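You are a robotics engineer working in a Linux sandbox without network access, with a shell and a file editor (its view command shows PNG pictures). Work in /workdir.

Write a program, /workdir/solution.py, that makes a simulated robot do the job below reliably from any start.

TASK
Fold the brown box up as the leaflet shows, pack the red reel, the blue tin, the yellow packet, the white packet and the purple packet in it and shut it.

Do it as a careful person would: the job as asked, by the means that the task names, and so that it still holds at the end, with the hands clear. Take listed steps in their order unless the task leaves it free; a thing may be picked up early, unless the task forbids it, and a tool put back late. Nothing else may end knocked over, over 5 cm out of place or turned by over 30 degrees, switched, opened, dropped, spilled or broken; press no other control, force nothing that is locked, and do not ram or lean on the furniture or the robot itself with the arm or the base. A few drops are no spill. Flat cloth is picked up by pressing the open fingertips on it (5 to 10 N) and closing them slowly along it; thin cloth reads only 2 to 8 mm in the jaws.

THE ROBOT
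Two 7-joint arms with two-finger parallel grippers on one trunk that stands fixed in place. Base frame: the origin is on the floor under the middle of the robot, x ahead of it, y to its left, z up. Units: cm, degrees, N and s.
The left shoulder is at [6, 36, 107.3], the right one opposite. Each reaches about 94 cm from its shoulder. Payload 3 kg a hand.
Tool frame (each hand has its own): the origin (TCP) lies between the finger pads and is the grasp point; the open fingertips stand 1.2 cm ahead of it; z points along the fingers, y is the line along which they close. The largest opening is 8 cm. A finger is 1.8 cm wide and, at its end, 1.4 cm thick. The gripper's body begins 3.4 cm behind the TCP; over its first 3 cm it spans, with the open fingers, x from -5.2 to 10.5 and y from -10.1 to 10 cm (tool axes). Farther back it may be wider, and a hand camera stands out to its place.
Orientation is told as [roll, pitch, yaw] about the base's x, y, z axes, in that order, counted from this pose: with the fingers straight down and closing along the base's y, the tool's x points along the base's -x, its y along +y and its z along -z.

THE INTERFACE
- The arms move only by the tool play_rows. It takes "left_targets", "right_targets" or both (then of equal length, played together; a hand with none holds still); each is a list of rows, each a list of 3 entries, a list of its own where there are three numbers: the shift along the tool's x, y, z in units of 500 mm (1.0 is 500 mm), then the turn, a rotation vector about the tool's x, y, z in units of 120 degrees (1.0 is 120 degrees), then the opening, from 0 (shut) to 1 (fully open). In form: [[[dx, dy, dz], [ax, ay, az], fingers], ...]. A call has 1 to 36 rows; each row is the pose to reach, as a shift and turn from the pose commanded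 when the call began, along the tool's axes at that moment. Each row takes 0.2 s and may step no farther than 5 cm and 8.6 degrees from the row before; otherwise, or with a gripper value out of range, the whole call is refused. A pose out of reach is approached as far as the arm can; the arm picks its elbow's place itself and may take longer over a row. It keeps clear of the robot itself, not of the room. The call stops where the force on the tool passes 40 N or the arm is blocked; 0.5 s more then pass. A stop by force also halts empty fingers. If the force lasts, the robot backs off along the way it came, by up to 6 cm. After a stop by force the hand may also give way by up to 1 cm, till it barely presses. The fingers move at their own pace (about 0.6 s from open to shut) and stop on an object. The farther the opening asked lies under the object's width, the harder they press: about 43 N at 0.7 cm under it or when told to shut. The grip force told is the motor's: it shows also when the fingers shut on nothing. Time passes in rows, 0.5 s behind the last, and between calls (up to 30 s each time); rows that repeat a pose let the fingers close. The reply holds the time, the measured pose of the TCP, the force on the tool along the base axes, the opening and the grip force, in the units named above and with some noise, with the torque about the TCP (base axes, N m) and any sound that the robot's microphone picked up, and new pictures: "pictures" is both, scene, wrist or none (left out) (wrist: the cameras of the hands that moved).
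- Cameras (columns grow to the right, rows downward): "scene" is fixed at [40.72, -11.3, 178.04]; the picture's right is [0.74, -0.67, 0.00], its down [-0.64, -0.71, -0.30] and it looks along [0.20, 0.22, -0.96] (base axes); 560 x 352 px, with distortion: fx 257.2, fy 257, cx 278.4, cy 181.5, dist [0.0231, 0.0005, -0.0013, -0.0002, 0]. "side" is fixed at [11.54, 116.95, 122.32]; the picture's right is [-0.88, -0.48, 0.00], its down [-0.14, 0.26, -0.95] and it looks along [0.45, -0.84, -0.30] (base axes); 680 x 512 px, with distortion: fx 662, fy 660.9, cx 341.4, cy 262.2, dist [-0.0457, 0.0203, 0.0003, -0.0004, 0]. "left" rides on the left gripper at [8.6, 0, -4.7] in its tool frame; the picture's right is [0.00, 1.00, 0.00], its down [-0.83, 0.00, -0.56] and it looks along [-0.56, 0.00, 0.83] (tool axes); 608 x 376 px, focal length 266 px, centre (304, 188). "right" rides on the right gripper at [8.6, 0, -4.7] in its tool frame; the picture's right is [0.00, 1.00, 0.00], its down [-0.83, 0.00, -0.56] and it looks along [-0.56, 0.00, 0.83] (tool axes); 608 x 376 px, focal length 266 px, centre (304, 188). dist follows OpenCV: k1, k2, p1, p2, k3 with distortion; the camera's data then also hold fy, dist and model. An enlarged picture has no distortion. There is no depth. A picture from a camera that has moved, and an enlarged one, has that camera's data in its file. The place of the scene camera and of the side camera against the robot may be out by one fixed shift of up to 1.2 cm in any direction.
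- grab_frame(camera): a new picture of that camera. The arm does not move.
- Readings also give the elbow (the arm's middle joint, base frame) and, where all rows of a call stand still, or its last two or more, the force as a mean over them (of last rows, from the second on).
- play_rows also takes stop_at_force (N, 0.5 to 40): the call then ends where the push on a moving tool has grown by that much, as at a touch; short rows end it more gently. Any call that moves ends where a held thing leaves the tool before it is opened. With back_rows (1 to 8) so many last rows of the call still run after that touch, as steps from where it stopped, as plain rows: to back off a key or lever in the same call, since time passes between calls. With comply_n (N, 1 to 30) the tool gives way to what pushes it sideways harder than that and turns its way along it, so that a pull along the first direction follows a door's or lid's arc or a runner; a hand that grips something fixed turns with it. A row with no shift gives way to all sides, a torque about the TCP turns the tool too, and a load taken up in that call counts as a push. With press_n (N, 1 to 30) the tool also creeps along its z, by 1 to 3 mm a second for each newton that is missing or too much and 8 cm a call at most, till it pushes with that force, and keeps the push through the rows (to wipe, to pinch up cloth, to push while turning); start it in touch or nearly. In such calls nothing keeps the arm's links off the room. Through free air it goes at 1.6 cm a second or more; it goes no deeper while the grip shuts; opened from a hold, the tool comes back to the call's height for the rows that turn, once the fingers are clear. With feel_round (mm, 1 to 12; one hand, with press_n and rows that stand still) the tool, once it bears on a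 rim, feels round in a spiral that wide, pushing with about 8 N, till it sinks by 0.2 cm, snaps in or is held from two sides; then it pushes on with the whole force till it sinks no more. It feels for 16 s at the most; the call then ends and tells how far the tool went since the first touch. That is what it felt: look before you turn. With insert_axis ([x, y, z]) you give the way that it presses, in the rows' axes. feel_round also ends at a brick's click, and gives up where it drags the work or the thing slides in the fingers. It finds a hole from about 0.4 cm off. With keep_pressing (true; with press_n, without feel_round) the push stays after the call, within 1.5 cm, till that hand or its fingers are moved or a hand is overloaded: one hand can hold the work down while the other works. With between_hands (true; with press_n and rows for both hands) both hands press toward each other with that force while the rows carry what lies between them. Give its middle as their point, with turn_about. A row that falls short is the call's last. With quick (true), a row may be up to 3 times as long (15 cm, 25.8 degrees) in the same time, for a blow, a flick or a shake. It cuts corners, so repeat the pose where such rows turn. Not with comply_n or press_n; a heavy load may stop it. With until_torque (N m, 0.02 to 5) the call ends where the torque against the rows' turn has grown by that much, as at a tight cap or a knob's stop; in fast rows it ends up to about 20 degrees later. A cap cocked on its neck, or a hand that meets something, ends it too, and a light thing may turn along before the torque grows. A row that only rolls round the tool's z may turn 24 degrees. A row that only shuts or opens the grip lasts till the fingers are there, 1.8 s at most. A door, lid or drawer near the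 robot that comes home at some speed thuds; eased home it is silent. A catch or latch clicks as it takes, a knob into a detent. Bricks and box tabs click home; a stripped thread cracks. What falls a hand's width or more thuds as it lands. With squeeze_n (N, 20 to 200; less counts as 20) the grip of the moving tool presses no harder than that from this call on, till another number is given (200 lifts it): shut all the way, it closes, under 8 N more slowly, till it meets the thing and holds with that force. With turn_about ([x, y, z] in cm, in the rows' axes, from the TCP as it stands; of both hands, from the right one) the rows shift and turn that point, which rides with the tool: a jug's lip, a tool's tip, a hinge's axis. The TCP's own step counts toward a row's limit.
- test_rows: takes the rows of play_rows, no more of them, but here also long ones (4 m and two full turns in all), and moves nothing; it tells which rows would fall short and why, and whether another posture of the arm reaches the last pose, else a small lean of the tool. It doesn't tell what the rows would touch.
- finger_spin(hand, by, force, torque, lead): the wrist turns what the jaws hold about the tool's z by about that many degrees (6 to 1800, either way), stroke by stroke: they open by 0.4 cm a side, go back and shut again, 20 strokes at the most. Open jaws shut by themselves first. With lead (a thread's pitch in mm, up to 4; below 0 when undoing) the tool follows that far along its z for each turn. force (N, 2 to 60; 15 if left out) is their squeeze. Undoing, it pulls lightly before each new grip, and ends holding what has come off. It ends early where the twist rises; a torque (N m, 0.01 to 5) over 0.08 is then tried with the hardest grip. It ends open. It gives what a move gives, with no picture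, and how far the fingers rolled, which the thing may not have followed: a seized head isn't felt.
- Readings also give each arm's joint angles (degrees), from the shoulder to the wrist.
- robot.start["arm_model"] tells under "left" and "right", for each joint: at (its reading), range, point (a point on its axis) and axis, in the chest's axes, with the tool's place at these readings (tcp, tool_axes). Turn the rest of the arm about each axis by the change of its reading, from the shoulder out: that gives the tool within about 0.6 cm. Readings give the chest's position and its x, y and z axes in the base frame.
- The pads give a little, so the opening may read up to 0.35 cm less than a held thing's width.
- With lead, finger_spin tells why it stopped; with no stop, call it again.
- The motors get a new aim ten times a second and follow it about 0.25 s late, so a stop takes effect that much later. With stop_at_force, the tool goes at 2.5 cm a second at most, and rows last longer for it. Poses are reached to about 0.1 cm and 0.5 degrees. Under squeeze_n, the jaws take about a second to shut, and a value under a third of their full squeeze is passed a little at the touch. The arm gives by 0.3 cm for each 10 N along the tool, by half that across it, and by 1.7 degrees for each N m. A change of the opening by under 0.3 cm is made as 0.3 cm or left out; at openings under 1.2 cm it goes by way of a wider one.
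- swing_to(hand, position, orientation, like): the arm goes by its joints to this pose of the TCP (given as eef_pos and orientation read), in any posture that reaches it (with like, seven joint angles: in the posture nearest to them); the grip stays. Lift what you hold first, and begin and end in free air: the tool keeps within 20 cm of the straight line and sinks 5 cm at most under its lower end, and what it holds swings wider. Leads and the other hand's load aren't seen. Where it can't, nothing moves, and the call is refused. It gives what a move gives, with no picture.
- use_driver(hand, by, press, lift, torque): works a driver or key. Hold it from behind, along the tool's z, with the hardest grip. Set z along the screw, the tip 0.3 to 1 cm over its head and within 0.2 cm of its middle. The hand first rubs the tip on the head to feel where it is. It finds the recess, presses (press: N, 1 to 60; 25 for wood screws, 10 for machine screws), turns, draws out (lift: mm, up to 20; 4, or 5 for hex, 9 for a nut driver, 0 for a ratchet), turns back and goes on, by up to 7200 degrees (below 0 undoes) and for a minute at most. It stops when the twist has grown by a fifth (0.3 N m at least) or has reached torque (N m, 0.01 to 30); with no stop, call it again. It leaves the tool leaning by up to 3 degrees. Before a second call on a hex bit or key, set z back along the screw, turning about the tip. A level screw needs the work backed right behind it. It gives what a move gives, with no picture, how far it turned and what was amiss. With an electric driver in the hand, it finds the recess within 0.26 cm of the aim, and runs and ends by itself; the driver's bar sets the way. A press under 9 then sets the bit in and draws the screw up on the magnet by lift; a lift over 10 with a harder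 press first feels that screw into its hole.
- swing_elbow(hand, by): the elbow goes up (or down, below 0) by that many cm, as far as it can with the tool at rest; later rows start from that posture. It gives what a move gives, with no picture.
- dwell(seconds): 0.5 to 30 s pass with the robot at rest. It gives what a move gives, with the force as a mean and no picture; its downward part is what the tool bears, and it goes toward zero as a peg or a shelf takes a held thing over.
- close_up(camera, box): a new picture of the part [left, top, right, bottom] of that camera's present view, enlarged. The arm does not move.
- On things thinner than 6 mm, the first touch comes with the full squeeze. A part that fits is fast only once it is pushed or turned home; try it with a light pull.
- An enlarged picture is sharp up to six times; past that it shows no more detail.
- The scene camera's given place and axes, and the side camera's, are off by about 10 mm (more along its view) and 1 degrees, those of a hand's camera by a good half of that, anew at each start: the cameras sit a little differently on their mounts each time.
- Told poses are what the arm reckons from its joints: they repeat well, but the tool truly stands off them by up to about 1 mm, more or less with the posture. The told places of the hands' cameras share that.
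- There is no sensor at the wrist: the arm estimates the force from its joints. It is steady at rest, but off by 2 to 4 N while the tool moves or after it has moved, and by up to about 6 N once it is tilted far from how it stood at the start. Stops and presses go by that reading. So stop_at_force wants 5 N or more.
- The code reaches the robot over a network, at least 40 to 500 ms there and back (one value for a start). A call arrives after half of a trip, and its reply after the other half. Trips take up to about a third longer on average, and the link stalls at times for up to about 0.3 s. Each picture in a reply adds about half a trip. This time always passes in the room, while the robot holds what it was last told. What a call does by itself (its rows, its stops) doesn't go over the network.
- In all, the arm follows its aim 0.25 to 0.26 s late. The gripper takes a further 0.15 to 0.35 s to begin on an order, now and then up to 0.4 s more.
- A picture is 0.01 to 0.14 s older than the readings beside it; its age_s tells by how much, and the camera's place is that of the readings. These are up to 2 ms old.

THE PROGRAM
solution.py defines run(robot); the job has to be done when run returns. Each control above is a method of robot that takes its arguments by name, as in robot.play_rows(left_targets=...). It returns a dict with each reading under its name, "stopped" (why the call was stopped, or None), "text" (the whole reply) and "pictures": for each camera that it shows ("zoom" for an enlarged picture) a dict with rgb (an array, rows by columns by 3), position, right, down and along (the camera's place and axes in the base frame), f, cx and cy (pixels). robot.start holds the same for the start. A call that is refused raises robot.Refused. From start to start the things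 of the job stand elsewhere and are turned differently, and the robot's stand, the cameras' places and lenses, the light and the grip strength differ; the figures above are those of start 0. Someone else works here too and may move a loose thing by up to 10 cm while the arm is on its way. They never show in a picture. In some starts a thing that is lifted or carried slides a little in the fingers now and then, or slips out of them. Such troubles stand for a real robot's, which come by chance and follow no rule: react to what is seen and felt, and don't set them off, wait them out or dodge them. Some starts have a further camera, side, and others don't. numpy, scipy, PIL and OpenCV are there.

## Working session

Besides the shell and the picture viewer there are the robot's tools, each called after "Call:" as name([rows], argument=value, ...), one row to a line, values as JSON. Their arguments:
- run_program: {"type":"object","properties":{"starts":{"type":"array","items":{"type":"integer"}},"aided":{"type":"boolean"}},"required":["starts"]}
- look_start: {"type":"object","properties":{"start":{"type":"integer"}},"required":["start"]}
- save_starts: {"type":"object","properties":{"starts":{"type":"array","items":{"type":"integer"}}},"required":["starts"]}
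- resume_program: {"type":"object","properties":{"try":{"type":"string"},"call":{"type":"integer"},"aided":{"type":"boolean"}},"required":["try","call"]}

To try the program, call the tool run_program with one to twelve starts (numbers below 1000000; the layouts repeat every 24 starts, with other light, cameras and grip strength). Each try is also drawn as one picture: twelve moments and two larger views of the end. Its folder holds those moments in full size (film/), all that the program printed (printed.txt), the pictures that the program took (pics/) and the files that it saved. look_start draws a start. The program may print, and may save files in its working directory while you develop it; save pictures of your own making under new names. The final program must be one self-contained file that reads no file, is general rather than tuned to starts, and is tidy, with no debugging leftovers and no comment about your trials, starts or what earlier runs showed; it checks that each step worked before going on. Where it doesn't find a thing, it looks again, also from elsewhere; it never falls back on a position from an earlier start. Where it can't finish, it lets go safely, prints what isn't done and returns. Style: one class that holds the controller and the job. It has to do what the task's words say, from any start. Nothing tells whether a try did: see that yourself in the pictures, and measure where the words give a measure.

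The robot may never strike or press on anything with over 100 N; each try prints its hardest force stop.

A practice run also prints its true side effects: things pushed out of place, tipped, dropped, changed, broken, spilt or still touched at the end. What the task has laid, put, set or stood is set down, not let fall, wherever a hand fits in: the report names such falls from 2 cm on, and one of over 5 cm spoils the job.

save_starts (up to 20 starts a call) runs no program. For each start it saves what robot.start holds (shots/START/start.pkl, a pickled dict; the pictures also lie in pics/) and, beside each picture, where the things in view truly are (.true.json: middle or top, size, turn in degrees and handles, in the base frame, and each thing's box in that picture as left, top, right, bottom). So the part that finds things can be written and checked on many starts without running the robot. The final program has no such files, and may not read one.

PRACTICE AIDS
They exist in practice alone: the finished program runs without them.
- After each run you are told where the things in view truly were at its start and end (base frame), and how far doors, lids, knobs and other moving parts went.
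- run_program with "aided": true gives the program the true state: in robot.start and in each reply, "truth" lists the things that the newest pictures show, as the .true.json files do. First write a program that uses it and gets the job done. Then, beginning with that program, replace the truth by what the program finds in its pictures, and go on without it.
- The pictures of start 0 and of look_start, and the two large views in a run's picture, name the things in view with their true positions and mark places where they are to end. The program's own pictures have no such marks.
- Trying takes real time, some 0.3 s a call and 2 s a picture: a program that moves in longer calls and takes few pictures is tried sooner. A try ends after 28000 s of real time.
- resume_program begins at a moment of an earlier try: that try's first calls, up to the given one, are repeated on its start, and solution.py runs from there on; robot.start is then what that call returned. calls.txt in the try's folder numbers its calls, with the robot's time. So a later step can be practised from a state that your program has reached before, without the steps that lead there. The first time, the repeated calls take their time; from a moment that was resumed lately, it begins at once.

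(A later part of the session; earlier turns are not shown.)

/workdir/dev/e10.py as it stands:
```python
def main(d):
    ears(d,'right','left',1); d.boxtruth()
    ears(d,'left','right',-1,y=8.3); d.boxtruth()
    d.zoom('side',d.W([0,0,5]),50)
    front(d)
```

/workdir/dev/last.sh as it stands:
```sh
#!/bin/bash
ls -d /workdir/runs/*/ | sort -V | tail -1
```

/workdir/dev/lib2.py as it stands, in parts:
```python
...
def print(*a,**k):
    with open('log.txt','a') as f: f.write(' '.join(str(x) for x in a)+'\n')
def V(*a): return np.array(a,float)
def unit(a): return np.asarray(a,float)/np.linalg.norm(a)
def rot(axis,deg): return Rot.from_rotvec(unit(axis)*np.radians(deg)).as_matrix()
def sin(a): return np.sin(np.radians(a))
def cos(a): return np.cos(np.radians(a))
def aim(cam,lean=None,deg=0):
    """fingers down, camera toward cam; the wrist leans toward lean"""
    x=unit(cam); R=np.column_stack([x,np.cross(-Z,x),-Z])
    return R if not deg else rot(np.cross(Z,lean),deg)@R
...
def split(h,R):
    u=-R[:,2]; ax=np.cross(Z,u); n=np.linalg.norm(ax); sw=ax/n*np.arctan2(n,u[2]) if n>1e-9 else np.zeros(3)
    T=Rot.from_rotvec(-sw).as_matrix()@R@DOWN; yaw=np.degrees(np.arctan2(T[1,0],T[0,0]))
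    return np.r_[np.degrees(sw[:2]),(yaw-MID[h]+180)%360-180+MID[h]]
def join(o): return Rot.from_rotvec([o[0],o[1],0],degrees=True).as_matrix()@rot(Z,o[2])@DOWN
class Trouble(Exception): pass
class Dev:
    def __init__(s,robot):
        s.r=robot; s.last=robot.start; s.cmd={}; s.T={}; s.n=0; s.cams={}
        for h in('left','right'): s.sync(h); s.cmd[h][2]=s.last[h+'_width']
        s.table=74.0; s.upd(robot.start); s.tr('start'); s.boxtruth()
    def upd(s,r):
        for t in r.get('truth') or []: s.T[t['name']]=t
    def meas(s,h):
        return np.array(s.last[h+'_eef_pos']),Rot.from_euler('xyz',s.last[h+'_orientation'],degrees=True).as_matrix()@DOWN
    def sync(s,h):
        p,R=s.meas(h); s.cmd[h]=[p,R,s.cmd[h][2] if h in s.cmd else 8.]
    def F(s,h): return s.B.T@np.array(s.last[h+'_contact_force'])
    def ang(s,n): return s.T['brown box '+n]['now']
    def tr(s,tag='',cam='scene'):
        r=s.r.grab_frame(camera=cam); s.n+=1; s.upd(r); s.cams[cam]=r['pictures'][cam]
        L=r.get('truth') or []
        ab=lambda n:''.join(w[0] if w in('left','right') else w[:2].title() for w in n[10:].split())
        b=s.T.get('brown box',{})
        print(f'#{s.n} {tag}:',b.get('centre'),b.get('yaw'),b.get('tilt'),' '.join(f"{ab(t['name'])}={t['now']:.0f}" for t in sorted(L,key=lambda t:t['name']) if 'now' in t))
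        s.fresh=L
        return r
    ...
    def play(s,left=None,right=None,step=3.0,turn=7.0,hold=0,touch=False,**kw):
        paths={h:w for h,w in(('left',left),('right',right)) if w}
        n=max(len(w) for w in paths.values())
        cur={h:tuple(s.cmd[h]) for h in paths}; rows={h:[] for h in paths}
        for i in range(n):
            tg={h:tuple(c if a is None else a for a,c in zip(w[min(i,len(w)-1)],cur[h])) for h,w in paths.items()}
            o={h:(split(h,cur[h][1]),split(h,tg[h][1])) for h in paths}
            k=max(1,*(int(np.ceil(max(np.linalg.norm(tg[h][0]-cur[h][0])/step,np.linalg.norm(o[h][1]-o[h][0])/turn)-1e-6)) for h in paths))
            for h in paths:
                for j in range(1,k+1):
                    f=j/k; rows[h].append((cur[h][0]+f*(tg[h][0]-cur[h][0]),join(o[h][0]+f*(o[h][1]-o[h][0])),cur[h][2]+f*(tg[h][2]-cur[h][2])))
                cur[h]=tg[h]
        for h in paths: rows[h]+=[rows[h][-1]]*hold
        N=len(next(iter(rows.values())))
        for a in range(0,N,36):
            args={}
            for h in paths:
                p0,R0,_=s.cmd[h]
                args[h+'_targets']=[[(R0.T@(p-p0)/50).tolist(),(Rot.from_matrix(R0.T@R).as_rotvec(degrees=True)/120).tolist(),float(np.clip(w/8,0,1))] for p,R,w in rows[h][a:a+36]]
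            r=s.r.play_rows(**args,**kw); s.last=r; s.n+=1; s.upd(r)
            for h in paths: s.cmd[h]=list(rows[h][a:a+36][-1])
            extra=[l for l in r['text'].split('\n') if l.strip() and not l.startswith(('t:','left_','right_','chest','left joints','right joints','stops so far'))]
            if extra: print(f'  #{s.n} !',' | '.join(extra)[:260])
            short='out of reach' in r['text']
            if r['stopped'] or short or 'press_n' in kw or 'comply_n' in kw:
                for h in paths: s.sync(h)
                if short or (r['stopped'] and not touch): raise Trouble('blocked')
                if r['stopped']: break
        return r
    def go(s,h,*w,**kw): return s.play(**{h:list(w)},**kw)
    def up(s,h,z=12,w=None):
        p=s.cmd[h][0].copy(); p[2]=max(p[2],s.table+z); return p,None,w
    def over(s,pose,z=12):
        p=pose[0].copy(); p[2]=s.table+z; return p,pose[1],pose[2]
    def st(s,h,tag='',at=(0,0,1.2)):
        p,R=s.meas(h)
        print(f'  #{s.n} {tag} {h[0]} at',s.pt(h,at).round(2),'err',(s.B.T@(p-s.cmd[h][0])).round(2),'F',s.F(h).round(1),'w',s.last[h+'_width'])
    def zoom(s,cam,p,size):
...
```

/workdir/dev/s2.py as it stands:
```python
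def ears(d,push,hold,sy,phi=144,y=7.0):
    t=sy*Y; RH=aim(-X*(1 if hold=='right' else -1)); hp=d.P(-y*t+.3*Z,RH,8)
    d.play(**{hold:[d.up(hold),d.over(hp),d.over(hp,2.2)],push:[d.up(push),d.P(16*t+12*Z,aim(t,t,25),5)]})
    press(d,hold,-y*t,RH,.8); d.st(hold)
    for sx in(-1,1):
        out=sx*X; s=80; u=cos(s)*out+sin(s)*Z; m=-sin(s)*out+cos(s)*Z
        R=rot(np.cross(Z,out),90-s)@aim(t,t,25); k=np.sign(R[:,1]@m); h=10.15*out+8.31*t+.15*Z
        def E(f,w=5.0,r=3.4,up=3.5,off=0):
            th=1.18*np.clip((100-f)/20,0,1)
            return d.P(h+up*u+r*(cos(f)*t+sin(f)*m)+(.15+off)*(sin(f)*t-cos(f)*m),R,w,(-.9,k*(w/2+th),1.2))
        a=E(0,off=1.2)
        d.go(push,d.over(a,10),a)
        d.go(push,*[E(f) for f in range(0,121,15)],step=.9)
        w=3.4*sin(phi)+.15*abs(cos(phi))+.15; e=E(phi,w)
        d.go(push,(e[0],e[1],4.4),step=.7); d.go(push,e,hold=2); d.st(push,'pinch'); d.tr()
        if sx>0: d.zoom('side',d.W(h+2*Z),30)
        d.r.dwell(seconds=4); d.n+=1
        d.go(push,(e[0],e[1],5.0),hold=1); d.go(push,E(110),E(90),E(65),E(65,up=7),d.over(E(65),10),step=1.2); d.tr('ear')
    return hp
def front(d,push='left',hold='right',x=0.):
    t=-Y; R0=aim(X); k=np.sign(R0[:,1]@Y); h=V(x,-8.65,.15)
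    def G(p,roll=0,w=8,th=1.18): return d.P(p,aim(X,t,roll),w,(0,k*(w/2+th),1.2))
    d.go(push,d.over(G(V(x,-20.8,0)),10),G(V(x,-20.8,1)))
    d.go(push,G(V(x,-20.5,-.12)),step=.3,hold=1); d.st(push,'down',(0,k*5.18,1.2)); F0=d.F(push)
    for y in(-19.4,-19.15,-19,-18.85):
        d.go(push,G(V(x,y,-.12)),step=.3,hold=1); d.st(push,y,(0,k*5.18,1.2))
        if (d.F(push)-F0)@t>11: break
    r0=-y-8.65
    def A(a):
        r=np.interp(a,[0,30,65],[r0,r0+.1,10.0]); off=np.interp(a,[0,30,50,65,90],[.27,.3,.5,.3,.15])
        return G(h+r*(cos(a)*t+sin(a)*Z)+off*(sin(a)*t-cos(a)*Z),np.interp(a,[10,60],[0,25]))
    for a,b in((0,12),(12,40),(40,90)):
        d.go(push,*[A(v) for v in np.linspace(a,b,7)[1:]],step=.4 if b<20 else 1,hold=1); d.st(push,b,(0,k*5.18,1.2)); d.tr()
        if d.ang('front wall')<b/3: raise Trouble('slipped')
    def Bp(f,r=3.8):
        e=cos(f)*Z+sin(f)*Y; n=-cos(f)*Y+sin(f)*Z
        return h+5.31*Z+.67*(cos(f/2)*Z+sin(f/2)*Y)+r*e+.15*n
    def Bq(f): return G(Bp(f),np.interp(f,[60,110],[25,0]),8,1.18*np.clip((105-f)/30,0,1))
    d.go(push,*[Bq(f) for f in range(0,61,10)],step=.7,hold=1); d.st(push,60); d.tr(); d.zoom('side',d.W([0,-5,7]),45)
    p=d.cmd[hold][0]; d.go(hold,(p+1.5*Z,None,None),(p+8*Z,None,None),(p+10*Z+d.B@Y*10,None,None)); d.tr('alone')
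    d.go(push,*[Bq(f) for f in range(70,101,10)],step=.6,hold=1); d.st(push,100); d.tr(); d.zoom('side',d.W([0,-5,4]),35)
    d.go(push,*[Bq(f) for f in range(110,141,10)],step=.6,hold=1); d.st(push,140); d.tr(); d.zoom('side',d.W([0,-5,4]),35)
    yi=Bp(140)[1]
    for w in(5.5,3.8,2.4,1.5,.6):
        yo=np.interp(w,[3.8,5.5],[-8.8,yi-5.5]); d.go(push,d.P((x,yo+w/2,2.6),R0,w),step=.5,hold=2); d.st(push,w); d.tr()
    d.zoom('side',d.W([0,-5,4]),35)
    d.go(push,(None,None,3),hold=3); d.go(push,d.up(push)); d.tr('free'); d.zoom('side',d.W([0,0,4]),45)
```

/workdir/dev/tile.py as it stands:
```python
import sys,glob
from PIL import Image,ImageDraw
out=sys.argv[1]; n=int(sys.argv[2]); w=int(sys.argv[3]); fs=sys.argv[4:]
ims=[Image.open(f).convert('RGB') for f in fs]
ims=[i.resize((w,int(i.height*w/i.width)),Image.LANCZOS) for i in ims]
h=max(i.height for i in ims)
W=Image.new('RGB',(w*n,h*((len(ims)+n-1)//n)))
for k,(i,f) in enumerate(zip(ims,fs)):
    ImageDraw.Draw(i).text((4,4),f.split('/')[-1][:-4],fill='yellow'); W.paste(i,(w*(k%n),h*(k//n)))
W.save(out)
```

```bash
cd /workdir && python3 - <<'EOF'
s=open('dev/lib2.py').read()
s=s.replace("class Trouble(Exception): pass\n",'''class Trouble(Exception): pass
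def boxes(w):
    B=[(-2.2,2.2,-10.1,10.1,-6,-3.4),(-3.1,3.1,-10.1,10.1,-10,-6),(-5.2,-3,-1.3,1.3,-8.5,-4.5),(7.3,10.6,-1.4,1.4,-8.5,-5.2),(3,7.3,-.6,.6,-10.3,-7.3),(-4.2,4.2,-8.8,4.2,-15,-10),(-1,1,4,10,-12.5,-10),(-4.5,4.5,-4.5,4.5,-25,-15)]
    for k in(1,-1): B+=[(-.9,.9,*sorted((k*w/2,k*(w/2+1.18))),-.8,1.2),(-1.05,1.05,*sorted((k*w/2,k*(w/2+2.6))),-3.4,-.8)]
    return np.array(B).reshape(-1,3,2)
_G=np.array([(a,b,c) for a in(0,.5,1) for b in np.linspace(0,1,7) for c in(0,.5,1)])
def cloud(w):
    B=boxes(w); return (B[:,None,:,0]+_G[None]*(B[:,None,:,1]-B[:,None,:,0])).reshape(-1,3)
def gap(a,b):
    out=[]
    for (p,R,w),(q,S,v) in((a,b),(b,a)):
        P=(cloud(w)@R.T+p-q)@S; B=boxes(v); D=np.maximum(B[None,:,:,0]-P[:,None],P[:,None]-B[None,:,:,1])
        out.append((np.linalg.norm(np.maximum(D,0),axis=2)+np.minimum(D.max(2),0)).min())
    return min(out)
''')
s=s.replace("        N=len(next(iter(rows.values())))\n",'''        N=len(next(iter(rows.values())))
        at=lambda h,i:rows[h][i] if h in rows else tuple(s.cmd[h])
        g=min((gap(at('left',i),at('right',i)),i) for i in range(N))
        if g[0]<1.5: print(f'  #{s.n+1} hands {g[0]:.1f} apart in row {g[1]} of {N}')
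        if g[0]<0: raise Trouble('hands would meet')
''')
s=s.replace("    def st(s,h",'''    def transit(s,left=None,right=None,z=12,wide=13):
        W={}
        for h,q,k in(('left',left,1),('right',right,-1)):
            if q is None: continue
            a=s.up(h,z); b=s.over(q,max(z,q[0][2]-s.table)); mid=(a[0]+b[0])/2
            mid[1]=k*max(k*mid[1],min(k*mid[1]+wide,k*s.c[1]+17))
            W[h]=[a,(mid,join((split(h,s.cmd[h][1])+split(h,q[1]))/2),None),b,q]
        s.play(**W,step=4,turn=8)
    def st(s,h''')
open('dev/lib2.py','w').write(s)
s=open('dev/s2.py').read()
s=s.replace("d.play(**{hold:[d.up(hold),d.over(hp),d.over(hp,2.2)],push:[d.up(push),d.P(16*t+12*Z,aim(t,t,25),5)]})","d.transit(**{hold:d.over(hp,2.2),push:d.P(16*t-8*X+10*Z,aim(t,t,25),5)})")
open('dev/s2.py','w').write(s)
EOF
cat dev/lib2.py dev/s1.py dev/s2.py dev/e10.py > solution.py
```

```text
(no output)
```

Call:
resume_program(try="018_start18", call=47, aided=true)

```text
start 18: the program ran to its end; ended at 118 s after 16 calls; force stops 0; side effects: parcel is still touched; parcel front is still touched; picture: runs/020_start18/film.png
truly, at the start (base frame, cm): brown box middle [62.7, -2.3, 74.1], turned 174.0 degrees; red reel middle [55.1, 31.9, 74.9], turned 101.0 degrees; brown box inside top [62.7, -2.5, 74.3], turned 174.0 degrees; blue tin middle [82.2, 17.5, 74.9], turned 138.0 degrees; yellow packet middle [85.5, 4.7, 74.9], turned -98.0 degrees; white packet middle [63.6, -46.1, 74.8], turned -78.0 degrees; purple packet middle [74.8, -43.0, 74.9], turned 38.0 degrees; brown box lid middle [60.4, -24.3, 74.1], turned to 0.0 degrees (shut 90.0, open 0.0); brown box inner wall middle [64.5, 14.8, 74.1], turned to -0.0 degrees (shut 90.0,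 open 0.0); brown box wall top middle [64.2, 11.9, 74.1], turned to -0.0 degrees (shut 90.0, open 0.0); brown box front wall middle [63.8, 9.0, 74.1], turned to -0.0 degrees (shut 90.0, open 0.0); brown box lid flap middle [59.3, -34.6, 74.1], turned to 0.0 degrees (shut 90.0, open 0.0); brown box right front ear middle [51.1, 10.2, 74.1], turned to -0.0 degrees (shut 90.0, open 0.0); brown box back wall middle [61.5, -13.6, 74.1], turned to -0.0 degrees (shut 90.0, open 0.0); brown box right lid wing middle [48.7, -23.5, 74.1], turned to 0.0 degrees (shut 90.0, open 0.0); brown box left lid wing middle [72.1, -25.9, 74.1], turned to 0.0 degrees (shut 90.0, open 0.0)
truly, at the end (base frame, cm): brown box middle [54.7, 2.7, 74.1], turned 152.0 degrees; red reel middle [55.1, 31.9, 74.9], turned 101.0 degrees; brown box inside top [54.6, 2.5, 74.3], turned 152.0 degrees; blue tin middle [82.2, 17.5, 74.9], turned 138.0 degrees; yellow packet middle [85.5, 4.7, 74.9], turned -98.0 degrees; white packet middle [63.6, -46.1, 74.8], turned -78.0 degrees; purple packet middle [74.8, -43.0, 74.9], turned 38.0 degrees; brown box front wall middle [60.0, 12.7, 74.1], turned to -0.0 degrees (shut 90.0, open 0.0); brown box wall top middle [61.4, 15.3, 74.1], turned to 0.0 degrees (shut 90.0, open 0.0); brown box right back ear middle [40.0, -2.3, 76.8], turned to -0.9 degrees (shut 90.0, open 0.0); brown box inner wall middle [62.8, 17.9, 74.2], turned to -0.0 degrees (shut 90.0, open 0.0); brown box back wall middle [49.4, -7.4, 74.2], turned to 0.7 degrees (shut 90.0, open 0.0); brown box right front ear middle [50.5, 17.6, 76.8], turned to -0.9 degrees (shut 90.0, open 0.0); brown box left front ear middle [69.5, 7.5, 76.7], turned to -1.0 degrees (shut 90.0, open 0.0);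 brown box right side middle [45.3, 7.6, 76.8], turned to 80.1 degrees (shut 90.0, open 0.0); brown box left side middle [64.2, -2.4, 76.7], turned to 76.0 degrees (shut 90.0, open 0.0)
truly, parts that move: brown box lid turns from 90 (shut) to 0 (open) degrees: 0 at the start, 0 to 0 on the way, 0 at the end; brown box inner wall turns from 90 (shut) to 0 (open) degrees: -0 at the start, -0 to -0 on the way, -0 at the end; brown box wall top turns from 90 (shut) to 0 (open) degrees: -0 at the start, -0 to -0 on the way, 0 at the end; brown box front wall turns from 90 (shut) to 0 (open) degrees: -0 at the start, -0 to 0.1 on the way, -0 at the end; brown box lid flap turns from 90 (shut) to 0 (open) degrees: 0 at the start, 0 to 0 on the way, 0 at the end; brown box right front ear turns from 90 (shut) to 0 (open) degrees: -0 at the start, -0.9 to -0 on the way, -0.9 at the end; brown box back wall turns from 90 (shut) to 0 (open) degrees: -0 at the start, -0 to 0.7 on the way, 0.7 at the end; brown box right lid wing turns from 90 (shut) to 0 (open) degrees: 0 at the start, 0 to 0 on the way, 0 at the end
```

```bash
cd /workdir; cat $(sh dev/last.sh)/log.txt; ls $(sh dev/last.sh)/pics/*zoom.png
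```

```text
#1 start: [54.6, 2.7, 74.2] 152.0 0 BaWa=1 FrWa=0 lBaEa=-1 lFrEa=-1 lSi=80 rBaEa=-1 rFrEa=-1 rSi=80 WaTo=0
  #3  l at [-0.   -6.97  0.33] err [-0.    0.03  0.83] F [ 8.9  0.3 25.5] w 7.97
  #7 pinch r at [-9.74  6.53  3.5 ] err [-0.01  0.06  0.11] F [-1.1  0.4  0.4] w 2.26
#8 : [54.7, 2.7, 74.1] 152.0 0 BaWa=1 FrWa=-0 InWa=-0 lBaEa=144 lFrEa=-1 lSi=81 rFrEa=-1 rSi=80 WaTo=0
#12 ear: [54.7, 2.7, 74.1] 152.0 0 FrWa=-0 InWa=-0 lBaEa=84 lFrEa=-1 lLiWi=1 lSi=76 rFrEa=-1 rSi=80 WaTo=0
  #13 ! right hand out of reach, approached as far as the arm can: row 7 (row 7: the arm would meet the other arm; short by 2.1 cm and 1.0 degrees)
TROUBLE blocked
  #13  l at [-0.03 -6.98  0.33] err [-0.04  0.02  0.83] F [ 7.8  0.9 25.4] w 7.97
  #13  r at [ 5.48 11.9   9.02] err [0. 0. 0.] F [ 0.6  1.1 -1.2] w 4.97
#14 trouble: [54.7, 2.7, 74.1] 152.0 0 BaWa=1 FrWa=-0 InWa=-0 lFrEa=-1 lSi=76 rBaEa=-1 rFrEa=-1 rSi=80 WaTo=0
/workdir/runs/020_start18//pics/083_zoom.png
```

```bash
cd /workdir && R=$(sh dev/last.sh); ls $R/pics | tail -6; python3 dev/tile.py /tmp/t.png 2 700 $R/pics/081_scene.png $R/film/11*.png;  python3 -c "
from PIL import Image; print(Image.open('$R/film.png').size)"
```

```text
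081_scene.json
081_scene.png
082_side.json
082_side.png
083_zoom.json
083_zoom.png
(1280, 1000)
```

View /tmp/t.png

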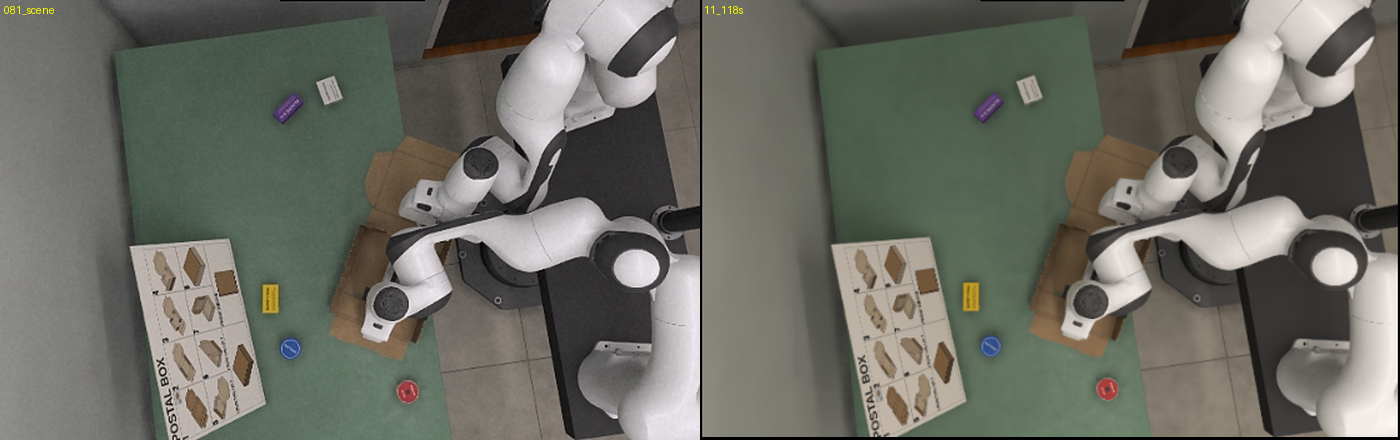

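```bash
cd /workdir && python3 - <<'EOF'
import pickle
m=pickle.load(open('shots/0/start.pkl','rb'))['arm_model']
for h in m: m[h].pop('slides')
s=open('dev/lib2.py').read()
s=s.replace("class Dev:\n",f"MODEL={m!r}\n"+'''def fk(h,q):
    m=MODEL[h]; R=np.eye(3); t=V(0,0,107.3); P=[]; A=[]
    for a,p,dq in zip(m['axis'],np.array(m['point']),np.asarray(q)-m['at']):
        P.append(R@p+t); A.append(R@a); S=rot(a,dq); t=t+R@(p-S@p); R=R@S
    return R@m['tcp']+t,R@np.array(m['tool_axes']).T,np.array(P),np.array(A)
def swivel(h,P):
    u=unit(P[4]-P[1]); side=unit(np.cross(Z,u)); e=P[3]-P[1]
    return np.degrees(np.arctan2(e@side,e@np.cross(u,side)))*(1 if h=='left' else -1)
def ik(h,p,R,sw,q0):
    from scipy.optimize import least_squares
    def f(q):
        a,S,P,_=fk(h,q); return np.r_[a-p,Rot.from_matrix(S@R.T).as_rotvec(degrees=True)*.5,(swivel(h,P)-sw)*.1]
    lo,hi=np.array(MODEL[h]['range']).T
    r=least_squares(f,np.clip(q0,lo+6,hi-6),bounds=(lo+5,hi-5),max_nfev=40); return r.x,r.fun
class Dev:
''')
s=s.replace("    def st(s,h",'''    def sw(s,h): return swivel(h,fk(h,s.last[h+'_joint angles'])[2])
    def elbow(s,h,sw=30):
        p,R=s.meas(h); q0=np.array(s.last[h+'_joint angles']); best=None
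        for g in(q0,q0*[0,0,0,1,1,1,1]+[90,-25,-60,0,0,0,0]):
            q,e=ik(h,p,R,sw,g); c=np.abs(e).max()*200+np.abs(q-q0).max()
            if best is None or c<best[0]: best=c,q
        t=s.last['t']; r=s.r.swing_to(hand=h,position=p.tolist(),orientation=s.last[h+'_orientation'],like=best[1].tolist()); s.n+=1; s.last=r; s.sync(h)
        print(f'  #{s.n} elbow {h} {q0} -> {best[1].round()} got',r[h+'_joint angles'],f"sw {s.sw(h):.0f} in {r['t']-t:.1f}s",r['stopped'])
    def st(s,h''')
s=s.replace("""'w',s.last[h+'_width'])""","""'w',s.last[h+'_width'],f'sw {s.sw(h):.0f}')""")
open('dev/lib2.py','w').write(s)
EOF
cat > dev/e11.py <<'EOF'
def main(d):
    def show(tag):
        print(tag,*[f"{h} {np.round(d.last[h+'_joint angles'])} sw {d.sw(h):.0f}" for h in('left','right')])
    show('start'); print([ (fk(h,d.last[h+'_joint angles'])[0]-d.meas(h)[0]).round(2) for h in('left','right')])
    d.transit((V(50,25,95),aim(V(-1,1,0)),8),(V(50,-25,95),aim(V(-1,-1,0)),8)); show('home')
    d.elbow('left'); d.elbow('right'); d.tr()
    d.transit(d.P((0,-7,10),aim(X)),d.P((-8,16,10),aim(Y,Y,25))); show('ear1')
    d.go('right',d.P((-10,5,10),aim(Y,Y,25))); show('ear1 in')
    d.go('right',d.P((10,15,10),aim(Y,Y,25)),d.P((10,5,10),aim(Y,Y,25))); show('ear2 in'); d.tr()
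    d.transit(d.P((-8,-16,10),aim(-Y,-Y,25)),d.P((0,8,10),aim(-X))); show('ear3')
    d.go('left',d.P((-10,-5,10),aim(-Y,-Y,25))); show('ear3 in'); d.tr()
    d.go('left',d.P((10,-15,10),aim(-Y,-Y,25)),d.P((10,-5,10),aim(-Y,-Y,25))); show('ear4 in')
    d.go('left',d.P((0,-24,10),aim(X)),d.P((0,-9,12),aim(X,-Y,25))); show('front')
    d.transit((V(50,25,95),aim(V(-1,1,0)),8),(V(50,-25,95),aim(V(-1,-1,0)),8)); show('home')
EOF
cat dev/lib2.py dev/s1.py dev/s2.py dev/e11.py > solution.py
```

```text
(no output)
```

Call:
resume_program(try="018_start18", call=47, aided=true)

```text
start 18: the program ran to its end; ended at 121 s after 16 calls; force stops 0; side effects: none; picture: runs/021_start18/film.png
truly, at the start (base frame, cm): brown box middle [62.7, -2.3, 74.1], turned 174.0 degrees; red reel middle [55.1, 31.9, 74.9], turned 101.0 degrees; brown box inside top [62.7, -2.5, 74.3], turned 174.0 degrees; blue tin middle [82.2, 17.5, 74.9], turned 138.0 degrees; yellow packet middle [85.5, 4.7, 74.9], turned -98.0 degrees; white packet middle [63.6, -46.1, 74.8], turned -78.0 degrees; purple packet middle [74.8, -43.0, 74.9], turned 38.0 degrees; brown box lid middle [60.4, -24.3, 74.1], turned to 0.0 degrees (shut 90.0, open 0.0); brown box inner wall middle [64.5, 14.8, 74.1], turned to -0.0 degrees (shut 90.0, open 0.0); brown box wall top middle [64.2, 11.9, 74.1], turned to -0.0 degrees (shut 90.0, open 0.0); brown box front wall middle [63.8, 9.0, 74.1], turned to -0.0 degrees (shut 90.0, open 0.0); brown box lid flap middle [59.3, -34.6, 74.1], turned to 0.0 degrees (shut 90.0, open 0.0); brown box right front ear middle [51.1, 10.2, 74.1], turned to -0.0 degrees (shut 90.0, open 0.0); brown box back wall middle [61.5, -13.6, 74.1], turned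 to -0.0 degrees (shut 90.0, open 0.0); brown box right lid wing middle [48.7, -23.5, 74.1], turned to 0.0 degrees (shut 90.0, open 0.0); brown box left lid wing middle [72.1, -25.9, 74.1], turned to 0.0 degrees (shut 90.0, open 0.0)
truly, at the end (base frame, cm): brown box middle [54.6, 2.7, 74.2], turned 152.0 degrees; red reel middle [55.1, 31.9, 74.9], turned 101.0 degrees; brown box inside top [54.5, 2.5, 74.3], turned 152.0 degrees; blue tin middle [82.2, 17.5, 74.9], turned 138.0 degrees; yellow packet middle [85.5, 4.7, 74.9], turned -98.0 degrees; white packet middle [63.6, -46.1, 74.8], turned -78.0 degrees; purple packet middle [74.8, -43.0, 74.9], turned 38.0 degrees; brown box right side middle [45.3, 7.6, 76.8], turned to 80.1 degrees (shut 90.0, open 0.0); brown box right front ear middle [50.5, 17.6, 76.8], turned to -0.9 degrees (shut 90.0, open 0.0); brown box back wall middle [49.3, -7.3, 74.2], turned to 0.7 degrees (shut 90.0, open 0.0); brown box right back ear middle [39.9, -2.3, 76.8], turned to -0.9 degrees (shut 90.0, open 0.0); brown box left back ear middle [58.8, -12.3, 76.8], turned to -1.0 degrees (shut 90.0, open 0.0); brown box left side middle [64.0, -2.3, 76.8], turned to 80.0 degrees (shut 90.0, open 0.0); brown box front wall middle [59.9, 12.7, 74.2], turned to 0.1 degrees (shut 90.0, open 0.0); brown box wall top middle [61.3, 15.3, 74.2], turned to 0.0 degrees (shut 90.0, open 0.0); brown box lid middle [44.2, -16.9, 74.2], turned to -0.8 degrees (shut 90.0, open 0.0)
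truly, parts that move: brown box lid turns from 90 (shut) to 0 (open) degrees: 0 at the start, -0.8 to 0 on the way, -0.8 at the end; brown box inner wall turns from 90 (shut) to 0 (open) degrees: -0 at the start, -0 to -0 on the way, -0 at the end; brown box wall top turns from 90 (shut) to 0 (open) degrees: -0 at the start, -0 to -0 on the way, 0 at the end; brown box front wall turns from 90 (shut) to 0 (open) degrees: -0 at the start, -0 to 0.1 on the way, 0.1 at the end; brown box lid flap turns from 90 (shut) to 0 (open) degrees: 0 at the start, 0 to 0 on the way, 0 at the end; brown box right front ear turns from 90 (shut) to 0 (open) degrees: -0 at the start, -0.9 to -0 on the way, -0.9 at the end; brown box back wall turns from 90 (shut) to 0 (open) degrees: -0 at the start, -0 to 0.7 on the way, 0.7 at the end; brown box right lid wing turns from 90 (shut) to 0 (open) degrees: 0 at the start, 0 to 0 on the way, 0 at the end
```

```bash
cd /workdir; cat $(sh dev/last.sh)/log.txt; ls $(sh dev/last.sh)/pics/*.png
```

```text
#1 start: [54.6, 2.7, 74.2] 152.0 0 BaWa=1 FrWa=0 lBaEa=-1 lFrEa=-1 lSi=80 rBaEa=-1 rFrEa=-1 rSi=80 WaTo=0
start left [-44. -62. 104. 153. 126.  37. -67.] sw -61 right [  15.   33.   23.  108.  -18.   42. -105.] sw 12
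[array([-0.01, -0.04,  0.01]), array([ 0.03, -0.01, -0.05])]
home left [-72. -54.  83. 139.  60.  68. -73.] sw -55 right [  4.  -5.  10. 145.   1.  40. -32.] sw -1
  #3 elbow left [-72.4 -54.2  83.1 139.4  60.5  67.8 -73.2] -> [ 95. -30. -81. 142. -39.  50.  -3.] got [93.6, -27.1, -80.2, 142.6, -36.6, 48.6, -4.5] sw 27 in 5.6s None
  #4 elbow right [  4.2  -5.4   9.9 144.8   1.3  40.3 -32.1] -> [ 94. -30. -81. 142. -40.  50.  -2.] got [93.2, -27.0, -79.9, 142.7, -37.1, 48.6, -4.2] sw 27 in 3.4s None
#5 : [54.6, 2.7, 74.2] 152.0 0 FrWa=0 InWa=-0 lBaEa=-1 lLiWi=1 Li=-1 LiFl=0 rFrEa=-1 rSi=80 WaTo=0
ear1 left [ 153.  -44. -123.  116.  -51.   49.   32.] sw 36 right [ 133.  -37. -124.  139.  -56.   10.   -8.] sw 31
ear1 in left [ 153.  -44. -123.  116.  -51.   49.   32.] sw 36 right [ 150.  -46. -128.  121.  -54.   18.   -4.] sw 35
ear2 in left [ 153.  -44. -123.  116.  -51.   49.   32.] sw 36 right [ 151.  -47. -116.  134.  -92.   24.   44.] sw 41
#9 : [54.6, 2.7, 74.2] 152.0 0 BaWa=1 FrWa=0 InWa=-0 lFrEa=-1 lSi=80 rBaEa=-1 rFrEa=-1 rSi=80 WaTo=0
ear3 left [ 143.  -76. -108.   90.  -49.   66.  -79.] sw 68 right [ 146.  -55. -108.  122.  -66.   58.  -76.] sw 51
ear3 in left [ 152.  -76. -108.   90.  -51.   62.  -70.] sw 67 right [ 146.  -55. -108.  122.  -66.   58.  -76.] sw 51
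#12 : [54.6, 2.7, 74.2] 152.0 0 BaWa=1 FrWa=0 lBaEa=-1 lFrEa=-1 lSi=80 Li=-1 rBaEa=-1 rSi=80 WaTo=0
ear4 in left [ 121.  -66. -104.  135.  -58.   49.  -61.] sw 63 right [ 146.  -55. -108.  122.  -66.   58.  -76.] sw 51
  #14 hands -0.3 apart in row 18 of 19
TROUBLE hands would meet
  #13  l at [10.09 -5.07 10.  ] err [ 0.09 -0.07  0.  ] F [-1.4  0.1  2.1] w 7.94 sw 63
  #13  r at [ 0.04  8.03 10.07] err [0.03 0.03 0.07] F [ 1.   0.4 -1. ] w 7.99 sw 51
#14 trouble: [54.6, 2.7, 74.2] 152.0 0 BaWa=1 FrWa=0 lBaEa=-1 lSi=80 Li=-1 rBaEa=-1 rFrEa=-1 rSi=80 WaTo=0
/workdir/runs/021_start18//pics/064_scene.png
/workdir/runs/021_start18//pics/065_scene.png
/workdir/runs/021_start18//pics/070_scene.png
/workdir/runs/021_start18//pics/075_scene.png
/workdir/runs/021_start18//pics/078_scene.png
/workdir/runs/021_start18//pics/080_scene.png
/workdir/runs/021_start18//pics/081_side.png
/workdir/runs/021_start18//pics/082_zoom.png
```

```bash
cd /workdir
python3 - <<'EOF'
s=open('dev/lib2.py').read()
s=s.replace("""            W[h]=[a,(mid,join((split(h,s.cmd[h][1])+split(h,q[1]))/2),None),b,q]
        s.play(**W,step=4,turn=8)
""","""            W[h]=[a,(mid,join((split(h,s.cmd[h][1])+split(h,q[1]))/2),None),b]
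        for h in W:
            if s.sw(h)<-10: s.go(h,W[h][0]); s.elbow(h)
        s.play(**W,step=4,turn=8)
        for h in W:
            if not 12<s.sw(h)<55 or s.last[h+'_joint angles'][1]<0: s.elbow(h)
        s.play(**{h:[q] for h,q in(('left',left),('right',right)) if q is not None})
""")
s=s.replace("for g in(q0,q0*[0,0,0,1,1,1,1]+[90,-25,-60,0,0,0,0]):","for g in(q0*[0,0,0,1,0,1,1]+[-40,40,70,0,-45,0,0],):")
open('dev/lib2.py','w').write(s)
s=open('dev/s2.py').read()
a=s.index("        d.go(push,*[E(f) for f in range(0,121"); b=s.index("        if sx>0")
s=s[:a]+'''        d.go(push,*[E(f) for f in range(0,61,15)],step=.9); d.st(push,60)
        d.go(push,*[E(f) for f in (75,90,102)],step=.9); d.st(push,100); d.tr()
        def pinch(f): return E(f,3.4*sin(f)+.15*abs(cos(f))+.15)
        for f in(112,128): d.go(push,pinch(f),step=.4,hold=1)
        e=pinch(phi); d.go(push,e,step=.3,hold=2); d.st(push,'pinch'); d.tr()
'''+s[b:]
s=s.replace("def E(f,w=5.0,","def E(f,w=4.5,").replace("10*Z,aim(t,t,25),5)","10*Z,aim(t,t,25),4.5)")
s=s.replace("d.go(push,(e[0],e[1],5.0),hold=1); d.go(push,E(110),E(90),","d.go(push,pinch(128),pinch(112),step=.4,hold=1); d.go(push,E(102),E(85),")
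s=s.replace("    d.go(push,d.over(G(V(x,-20.8,0)),10),G(V(x,-20.8,1)))","    d.go(push,d.P((5,-20,10),aim(t,t,25))); d.transit(**{push:G(V(x,-20.8,1))})")
open('dev/s2.py','w').write(s)
EOF
cat dev/lib2.py dev/s1.py dev/s2.py dev/e10.py > solution.py
```

```text
(no output)
```

Call:
resume_program(try="018_start18", call=47, aided=true)

```text
start 18: the program ran to its end; ended at 215 s after 79 calls; force stops 0; side effects: parcel is still touched; parcel back is still touched; picture: runs/022_start18/film.png
truly, at the start (base frame, cm): brown box middle [62.7, -2.3, 74.1], turned 174.0 degrees; red reel middle [55.1, 31.9, 74.9], turned 101.0 degrees; brown box inside top [62.7, -2.5, 74.3], turned 174.0 degrees; blue tin middle [82.2, 17.5, 74.9], turned 138.0 degrees; yellow packet middle [85.5, 4.7, 74.9], turned -98.0 degrees; white packet middle [63.6, -46.1, 74.8], turned -78.0 degrees; purple packet middle [74.8, -43.0, 74.9], turned 38.0 degrees; brown box lid middle [60.4, -24.3, 74.1], turned to 0.0 degrees (shut 90.0, open 0.0); brown box inner wall middle [64.5, 14.8, 74.1], turned to -0.0 degrees (shut 90.0, open 0.0); brown box wall top middle [64.2, 11.9, 74.1], turned to -0.0 degrees (shut 90.0, open 0.0); brown box front wall middle [63.8, 9.0, 74.1], turned to -0.0 degrees (shut 90.0, open 0.0); brown box lid flap middle [59.3, -34.6, 74.1], turned to 0.0 degrees (shut 90.0, open 0.0); brown box right front ear middle [51.1, 10.2, 74.1], turned to -0.0 degrees (shut 90.0, open 0.0); brown box back wall middle [61.5, -13.6, 74.1], turned to -0.0 degrees (shut 90.0, open 0.0); brown box right lid wing middle [48.7, -23.5, 74.1], turned to 0.0 degrees (shut 90.0, open 0.0); brown box left lid wing middle [72.1, -25.9, 74.1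], turned to 0.0 degrees (shut 90.0, open 0.0)
truly, at the end (base frame, cm): brown box middle [54.8, 2.7, 74.1], turned 152.0 degrees; red reel middle [55.1, 31.9, 74.9], turned 101.0 degrees; brown box inside top [54.7, 2.5, 74.3], turned 152.0 degrees; blue tin middle [82.2, 17.5, 74.9], turned 138.0 degrees; yellow packet middle [85.5, 4.7, 74.9], turned -98.0 degrees; white packet middle [63.6, -46.1, 74.8], turned -78.0 degrees; purple packet middle [74.8, -43.0, 74.9], turned 38.0 degrees; brown box back wall middle [49.4, -7.3, 74.1], turned to -0.0 degrees (shut 90.0, open 0.0); brown box right back ear middle [43.8, -1.3, 77.3], turned to 83.2 degrees (shut 90.0, open 0.0); brown box left back ear middle [57.6, -8.6, 77.3], turned to 83.6 degrees (shut 90.0, open 0.0); brown box wall top middle [61.5, 15.3, 74.5], turned to 6.6 degrees (shut 90.0, open 0.0); brown box inner wall middle [62.8, 17.9, 75.0], turned to -1.4 degrees (shut 90.0, open 0.0); brown box front wall middle [60.1, 12.7, 74.3], turned to 3.6 degrees (shut 90.0, open 0.0); brown box left front ear middle [65.7, 6.6, 77.3], turned to 85.2 degrees (shut 90.0, open 0.0); brown box right front ear middle [51.9, 14.0, 77.3], turned to 83.9 degrees (shut 90.0, open 0.0); brown box right side middle [45.3, 7.7, 76.8], turned to 78.2 degrees (shut 90.0, open 0.0)
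truly, parts that move: brown box lid turns from 90 (shut) to 0 (open) degrees: 0 at the start, -0.9 to 0 on the way, 0 at the end; brown box inner wall turns from 90 (shut) to 0 (open) degrees: -0 at the start, -1.4 to 14.3 on the way, -1.4 at the end; brown box wall top turns from 90 (shut) to 0 (open) degrees: -0 at the start, -0 to 20.4 on the way, 6.6 at the end; brown box front wall turns from 90 (shut) to 0 (open) degrees: -0 at the start, -0 to 21 on the way, 3.6 at the end; brown box lid flap turns from 90 (shut) to 0 (open) degrees: 0 at the start, 0 to 0 on the way, 0 at the end; brown box right front ear turns from 90 (shut) to 0 (open) degrees: -0 at the start, -0.9 to 148.9 on the way, 83.9 at the end; brown box back wall turns from 90 (shut) to 0 (open) degrees: -0 at the start, -0 to 0.7 on the way, -0 at the end; brown box right lid wing turns from 90 (shut) to 0 (open) degrees: 0 at the start, 0 to 0 on the way, 0 at the end
```

```bash
cd /workdir; cat $(sh dev/last.sh)/log.txt; ls $(sh dev/last.sh)/pics/*zoom.png
```

```text
#1 start: [54.6, 2.7, 74.2] 152.0 0 BaWa=1 FrWa=0 lBaEa=-1 lFrEa=-1 lSi=80 rBaEa=-1 rFrEa=-1 rSi=80 WaTo=0
  #3 elbow left [-43.6 -61.6 103.7 152.7 126.2  36.9 -67.1] -> [  9.  14.  38. 160.  36. -28. -22.] got [46.1, 14.2, -3.1, 163.4, 14.6, -32.6, 0.3] sw -1 in 3.9s None
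  #5 elbow left [  4.6  26.   23.2 119.3 -17.   37.7  11.3] -> [-24.  39.  53. 117. -44.  47.  28.] got [-21.5, 37.1, 50.9, 117.0, -41.2, 45.9, 26.4] sw 28 in 1.6s None
  #7  l at [-0.11 -6.96  0.33] err [-0.1   0.04  0.83] F [ 7.8 -2.3 21.8] w 7.94 sw 29
  #9 60 r at [-11.27  10.95   3.2 ] err [-0.02 -0.01  0.07] F [-1.1  1.8 -1.5] w 4.51 sw 18
  #10 100 r at [-9.64  8.61  3.5 ] err [-0.04  0.04  0.08] F [ 0.7  1.4 -0.1] w 4.51 sw 18
#11 : [54.7, 2.6, 74.1] 152.0 0 BaWa=1 FrWa=-0 InWa=-0 lBaEa=101 lFrEa=-1 lSi=77 rFrEa=-1 rSi=80 WaTo=0
  #14 pinch r at [-9.76  6.5   3.45] err [-0.04  0.04  0.06] F [ 0.1  1.7 -1.2] w 2.28 sw 18
#15 : [54.7, 2.6, 74.1] 152.0 0 BaWa=1 FrWa=-0 InWa=-0 lBaEa=144 lFrEa=-1 lSi=81 rFrEa=-1 rSi=80 WaTo=0
#19 ear: [54.7, 2.6, 74.1] 152.0 0 FrWa=-0 InWa=-0 lBaEa=84 lFrEa=-1 lLiWi=1 lSi=80 rFrEa=-1 rSi=80 WaTo=0
  #21 60 r at [11.2  10.99  3.11] err [-0.04  0.03 -0.02] F [ 1.3  1.4 -1.8] w 4.51 sw 8
  #22 100 r at [9.49 8.59 3.38] err [-0.1   0.02 -0.04] F [0.2 0.8 0. ] w 4.51 sw 7
#23 : [54.7, 2.6, 74.1] 152.0 0 BaWa=1 FrWa=-0 InWa=-0 lFrEa=-1 lSi=80 rBaEa=101 rFrEa=-1 rSi=77 WaTo=0
  #26 pinch r at [9.61 6.5  3.43] err [-0.11  0.04  0.04] F [ 0.1  1.6 -1.5] w 2.38 sw 6
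#27 : [54.7, 2.6, 74.1] 152.0 0 BaWa=1 FrWa=-0 InWa=-0 lFrEa=-1 lSi=80 rBaEa=145 rFrEa=-1 rSi=80 WaTo=0
#33 ear: [54.7, 2.6, 74.1] 152.0 0 FrWa=-0 InWa=-0 lFrEa=-1 lSi=80 rBaEa=83 rFrEa=-1 rLiWi=0 rSi=79 WaTo=0
  #35 elbow left [-36.   69.9  67.9  90.7 -42.1  62.8 -82.3] -> [ -20.   49.   41.   93.   -7.   53. -101.] got [-19.4, 48.8, 41.2, 93.2, -6.9, 53.2, -101.3] sw 30 in 1.7s None
  #36 elbow right [  10.5   20.9   23.7  127.7  -15.2   34.1 -106.6] -> [-24.  36.  58. 125. -46.  44. -86.] got [-22.6, 35.2, 57.2, 125.1, -45.0, 43.9, -87.1] sw 29 in 1.7s None
  #38  r at [0.03 8.25 0.31] err [ 0.03 -0.05  0.81] F [ 3.4  7.7 20.4] w 7.99 sw 30
  #40 60 l at [-11.24 -10.92   3.13] err [0.   0.04 0.  ] F [-1.3 -1.2  3. ] w 4.51 sw 31
  #41 100 l at [-9.61 -8.52  3.43] err [-0.01  0.05  0.01] F [ 1.7 -1.5  3.2] w 4.54 sw 31
#42 : [54.7, 2.7, 74.1] 152.0 0 BaWa=-0 FrWa=-0 InWa=-0 lBaEa=84 lFrEa=105 lSi=77 rBaEa=83 rSi=79 WaTo=0
  #45 pinch l at [-9.77 -6.41  3.39] err [-0.05  0.06 -0.  ] F [ 1.  -2.4  3.6] w 2.38 sw 31
#46 : [54.7, 2.7, 74.1] 152.0 0 BaWa=-0 FrWa=-0 lBaEa=84 lFrEa=148 lSi=81 Li=0 rBaEa=83 rSi=79 WaTo=0
#50 ear: [54.7, 2.7, 74.1] 152.0 0 BaWa=-0 FrWa=-0 lBaEa=84 lFrEa=85 lSi=79 Li=0 rBaEa=83 rSi=79 WaTo=0
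  #52 60 l at [ 11.21 -10.89   3.13] err [-0.03  0.07  0.  ] F [ 1.4 -1.2  0.5] w 4.54 sw 28
  #53 100 l at [ 9.54 -8.54  3.41] err [-0.06  0.03 -0.01] F [-0.4 -2.4  1.5] w 4.54 sw 28
#54 : [54.7, 2.7, 74.1] 152.0 0 BaWa=-0 FrWa=-0 InWa=-0 lBaEa=84 lSi=79 rBaEa=83 rFrEa=104 rSi=77 WaTo=0
  #57 pinch l at [ 9.7  -6.44  3.43] err [-0.02  0.03  0.04] F [0.8 0.9 0.6] w 2.06 sw 28
#58 : [54.8, 2.7, 74.1] 152.0 0 BaWa=-0 FrWa=-0 lBaEa=84 lSi=79 Li=0 rBaEa=83 rFrEa=147 rSi=82 WaTo=0
#63 ear: [54.8, 2.7, 74.1] 152.0 0 BaWa=-0 FrWa=0 lBaEa=84 lSi=79 Li=0 rBaEa=83 rFrEa=84 rSi=78 WaTo=0
  #67 elbow left [ -4.1  29.6  14.3 111.7 -10.9  40.  -11.1] -> [-36.  42.  49. 110. -42.  49.   8.] got [-33.8, 40.1, 46.9, 109.9, -39.4, 47.4, 6.5] sw 28 in 1.7s None
  #69 down l at [ -0.06 -20.56   0.02] err [-0.04 -0.06  0.15] F [ 3.  -1.3  7.8] w 7.97 sw 29
  #70 -19.4 l at [ -0.05 -19.96   0.03] err [-0.03 -0.56  0.17] F [  0.7 -10.8   6.5] w 7.85 sw 29
  #71 -19.15 l at [ -0.06 -19.93   0.03] err [-0.01 -0.77  0.19] F [ -0.  -13.5   7. ] w 7.8 sw 29
  #72 12 l at [  0.01 -19.65   2.  ] err [ 0.03 -0.62 -0.02] F [ -0.3 -10.2   1.9] w 7.85 sw 29
#73 : [54.7, 2.7, 74.1] 152.0 0 BaWa=-0 FrWa=5 InWa=6 lBaEa=84 lSi=79 Li=0 rBaEa=83 rSi=78 WaTo=6
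  #74 40 l at [ -0.02 -17.27   6.58] err [ 0.01 -0.37  0.03] F [ 0.6 -7.3  2.8] w 7.92 sw 37
#75 : [54.7, 2.7, 74.1] 152.0 0 BaWa=-0 FrWa=21 InWa=14 lBaEa=84 lSi=79 Li=0 rBaEa=83 rSi=78 WaTo=20
  #76 90 l at [-0.02 -8.82 10.06] err [-0.   -0.02 -0.07] F [-0.8 -1.2  0.6] w 7.97 sw 42
#77 : [54.7, 2.7, 74.1] 152.0 0 BaWa=-0 FrWa=4 InWa=-1 lBaEa=84 lFrEa=85 rBaEa=83 rFrEa=84 rSi=78 WaTo=7
TROUBLE slipped
  #77  l at [ -0.   -13.52   7.89] err [-0.   -0.02 -0.07] F [-0.8 -1.2  0.6] w 7.97 sw 42
  #77  r at [0.04 8.32 0.31] err [ 0.02 -0.12  0.81] F [ 1.7  4.9 19.9] w 7.99 sw 30
#78 trouble: [54.8, 2.7, 74.1] 152.0 0 BaWa=-0 FrWa=4 InWa=-1 lBaEa=84 lFrEa=85 rBaEa=83 rFrEa=84 rSi=78 WaTo=7
/workdir/runs/022_start18//pics/096_zoom.png
/workdir/runs/022_start18//pics/129_zoom.png
/workdir/runs/022_start18//pics/134_zoom.png
/workdir/runs/022_start18//pics/150_zoom.png
```

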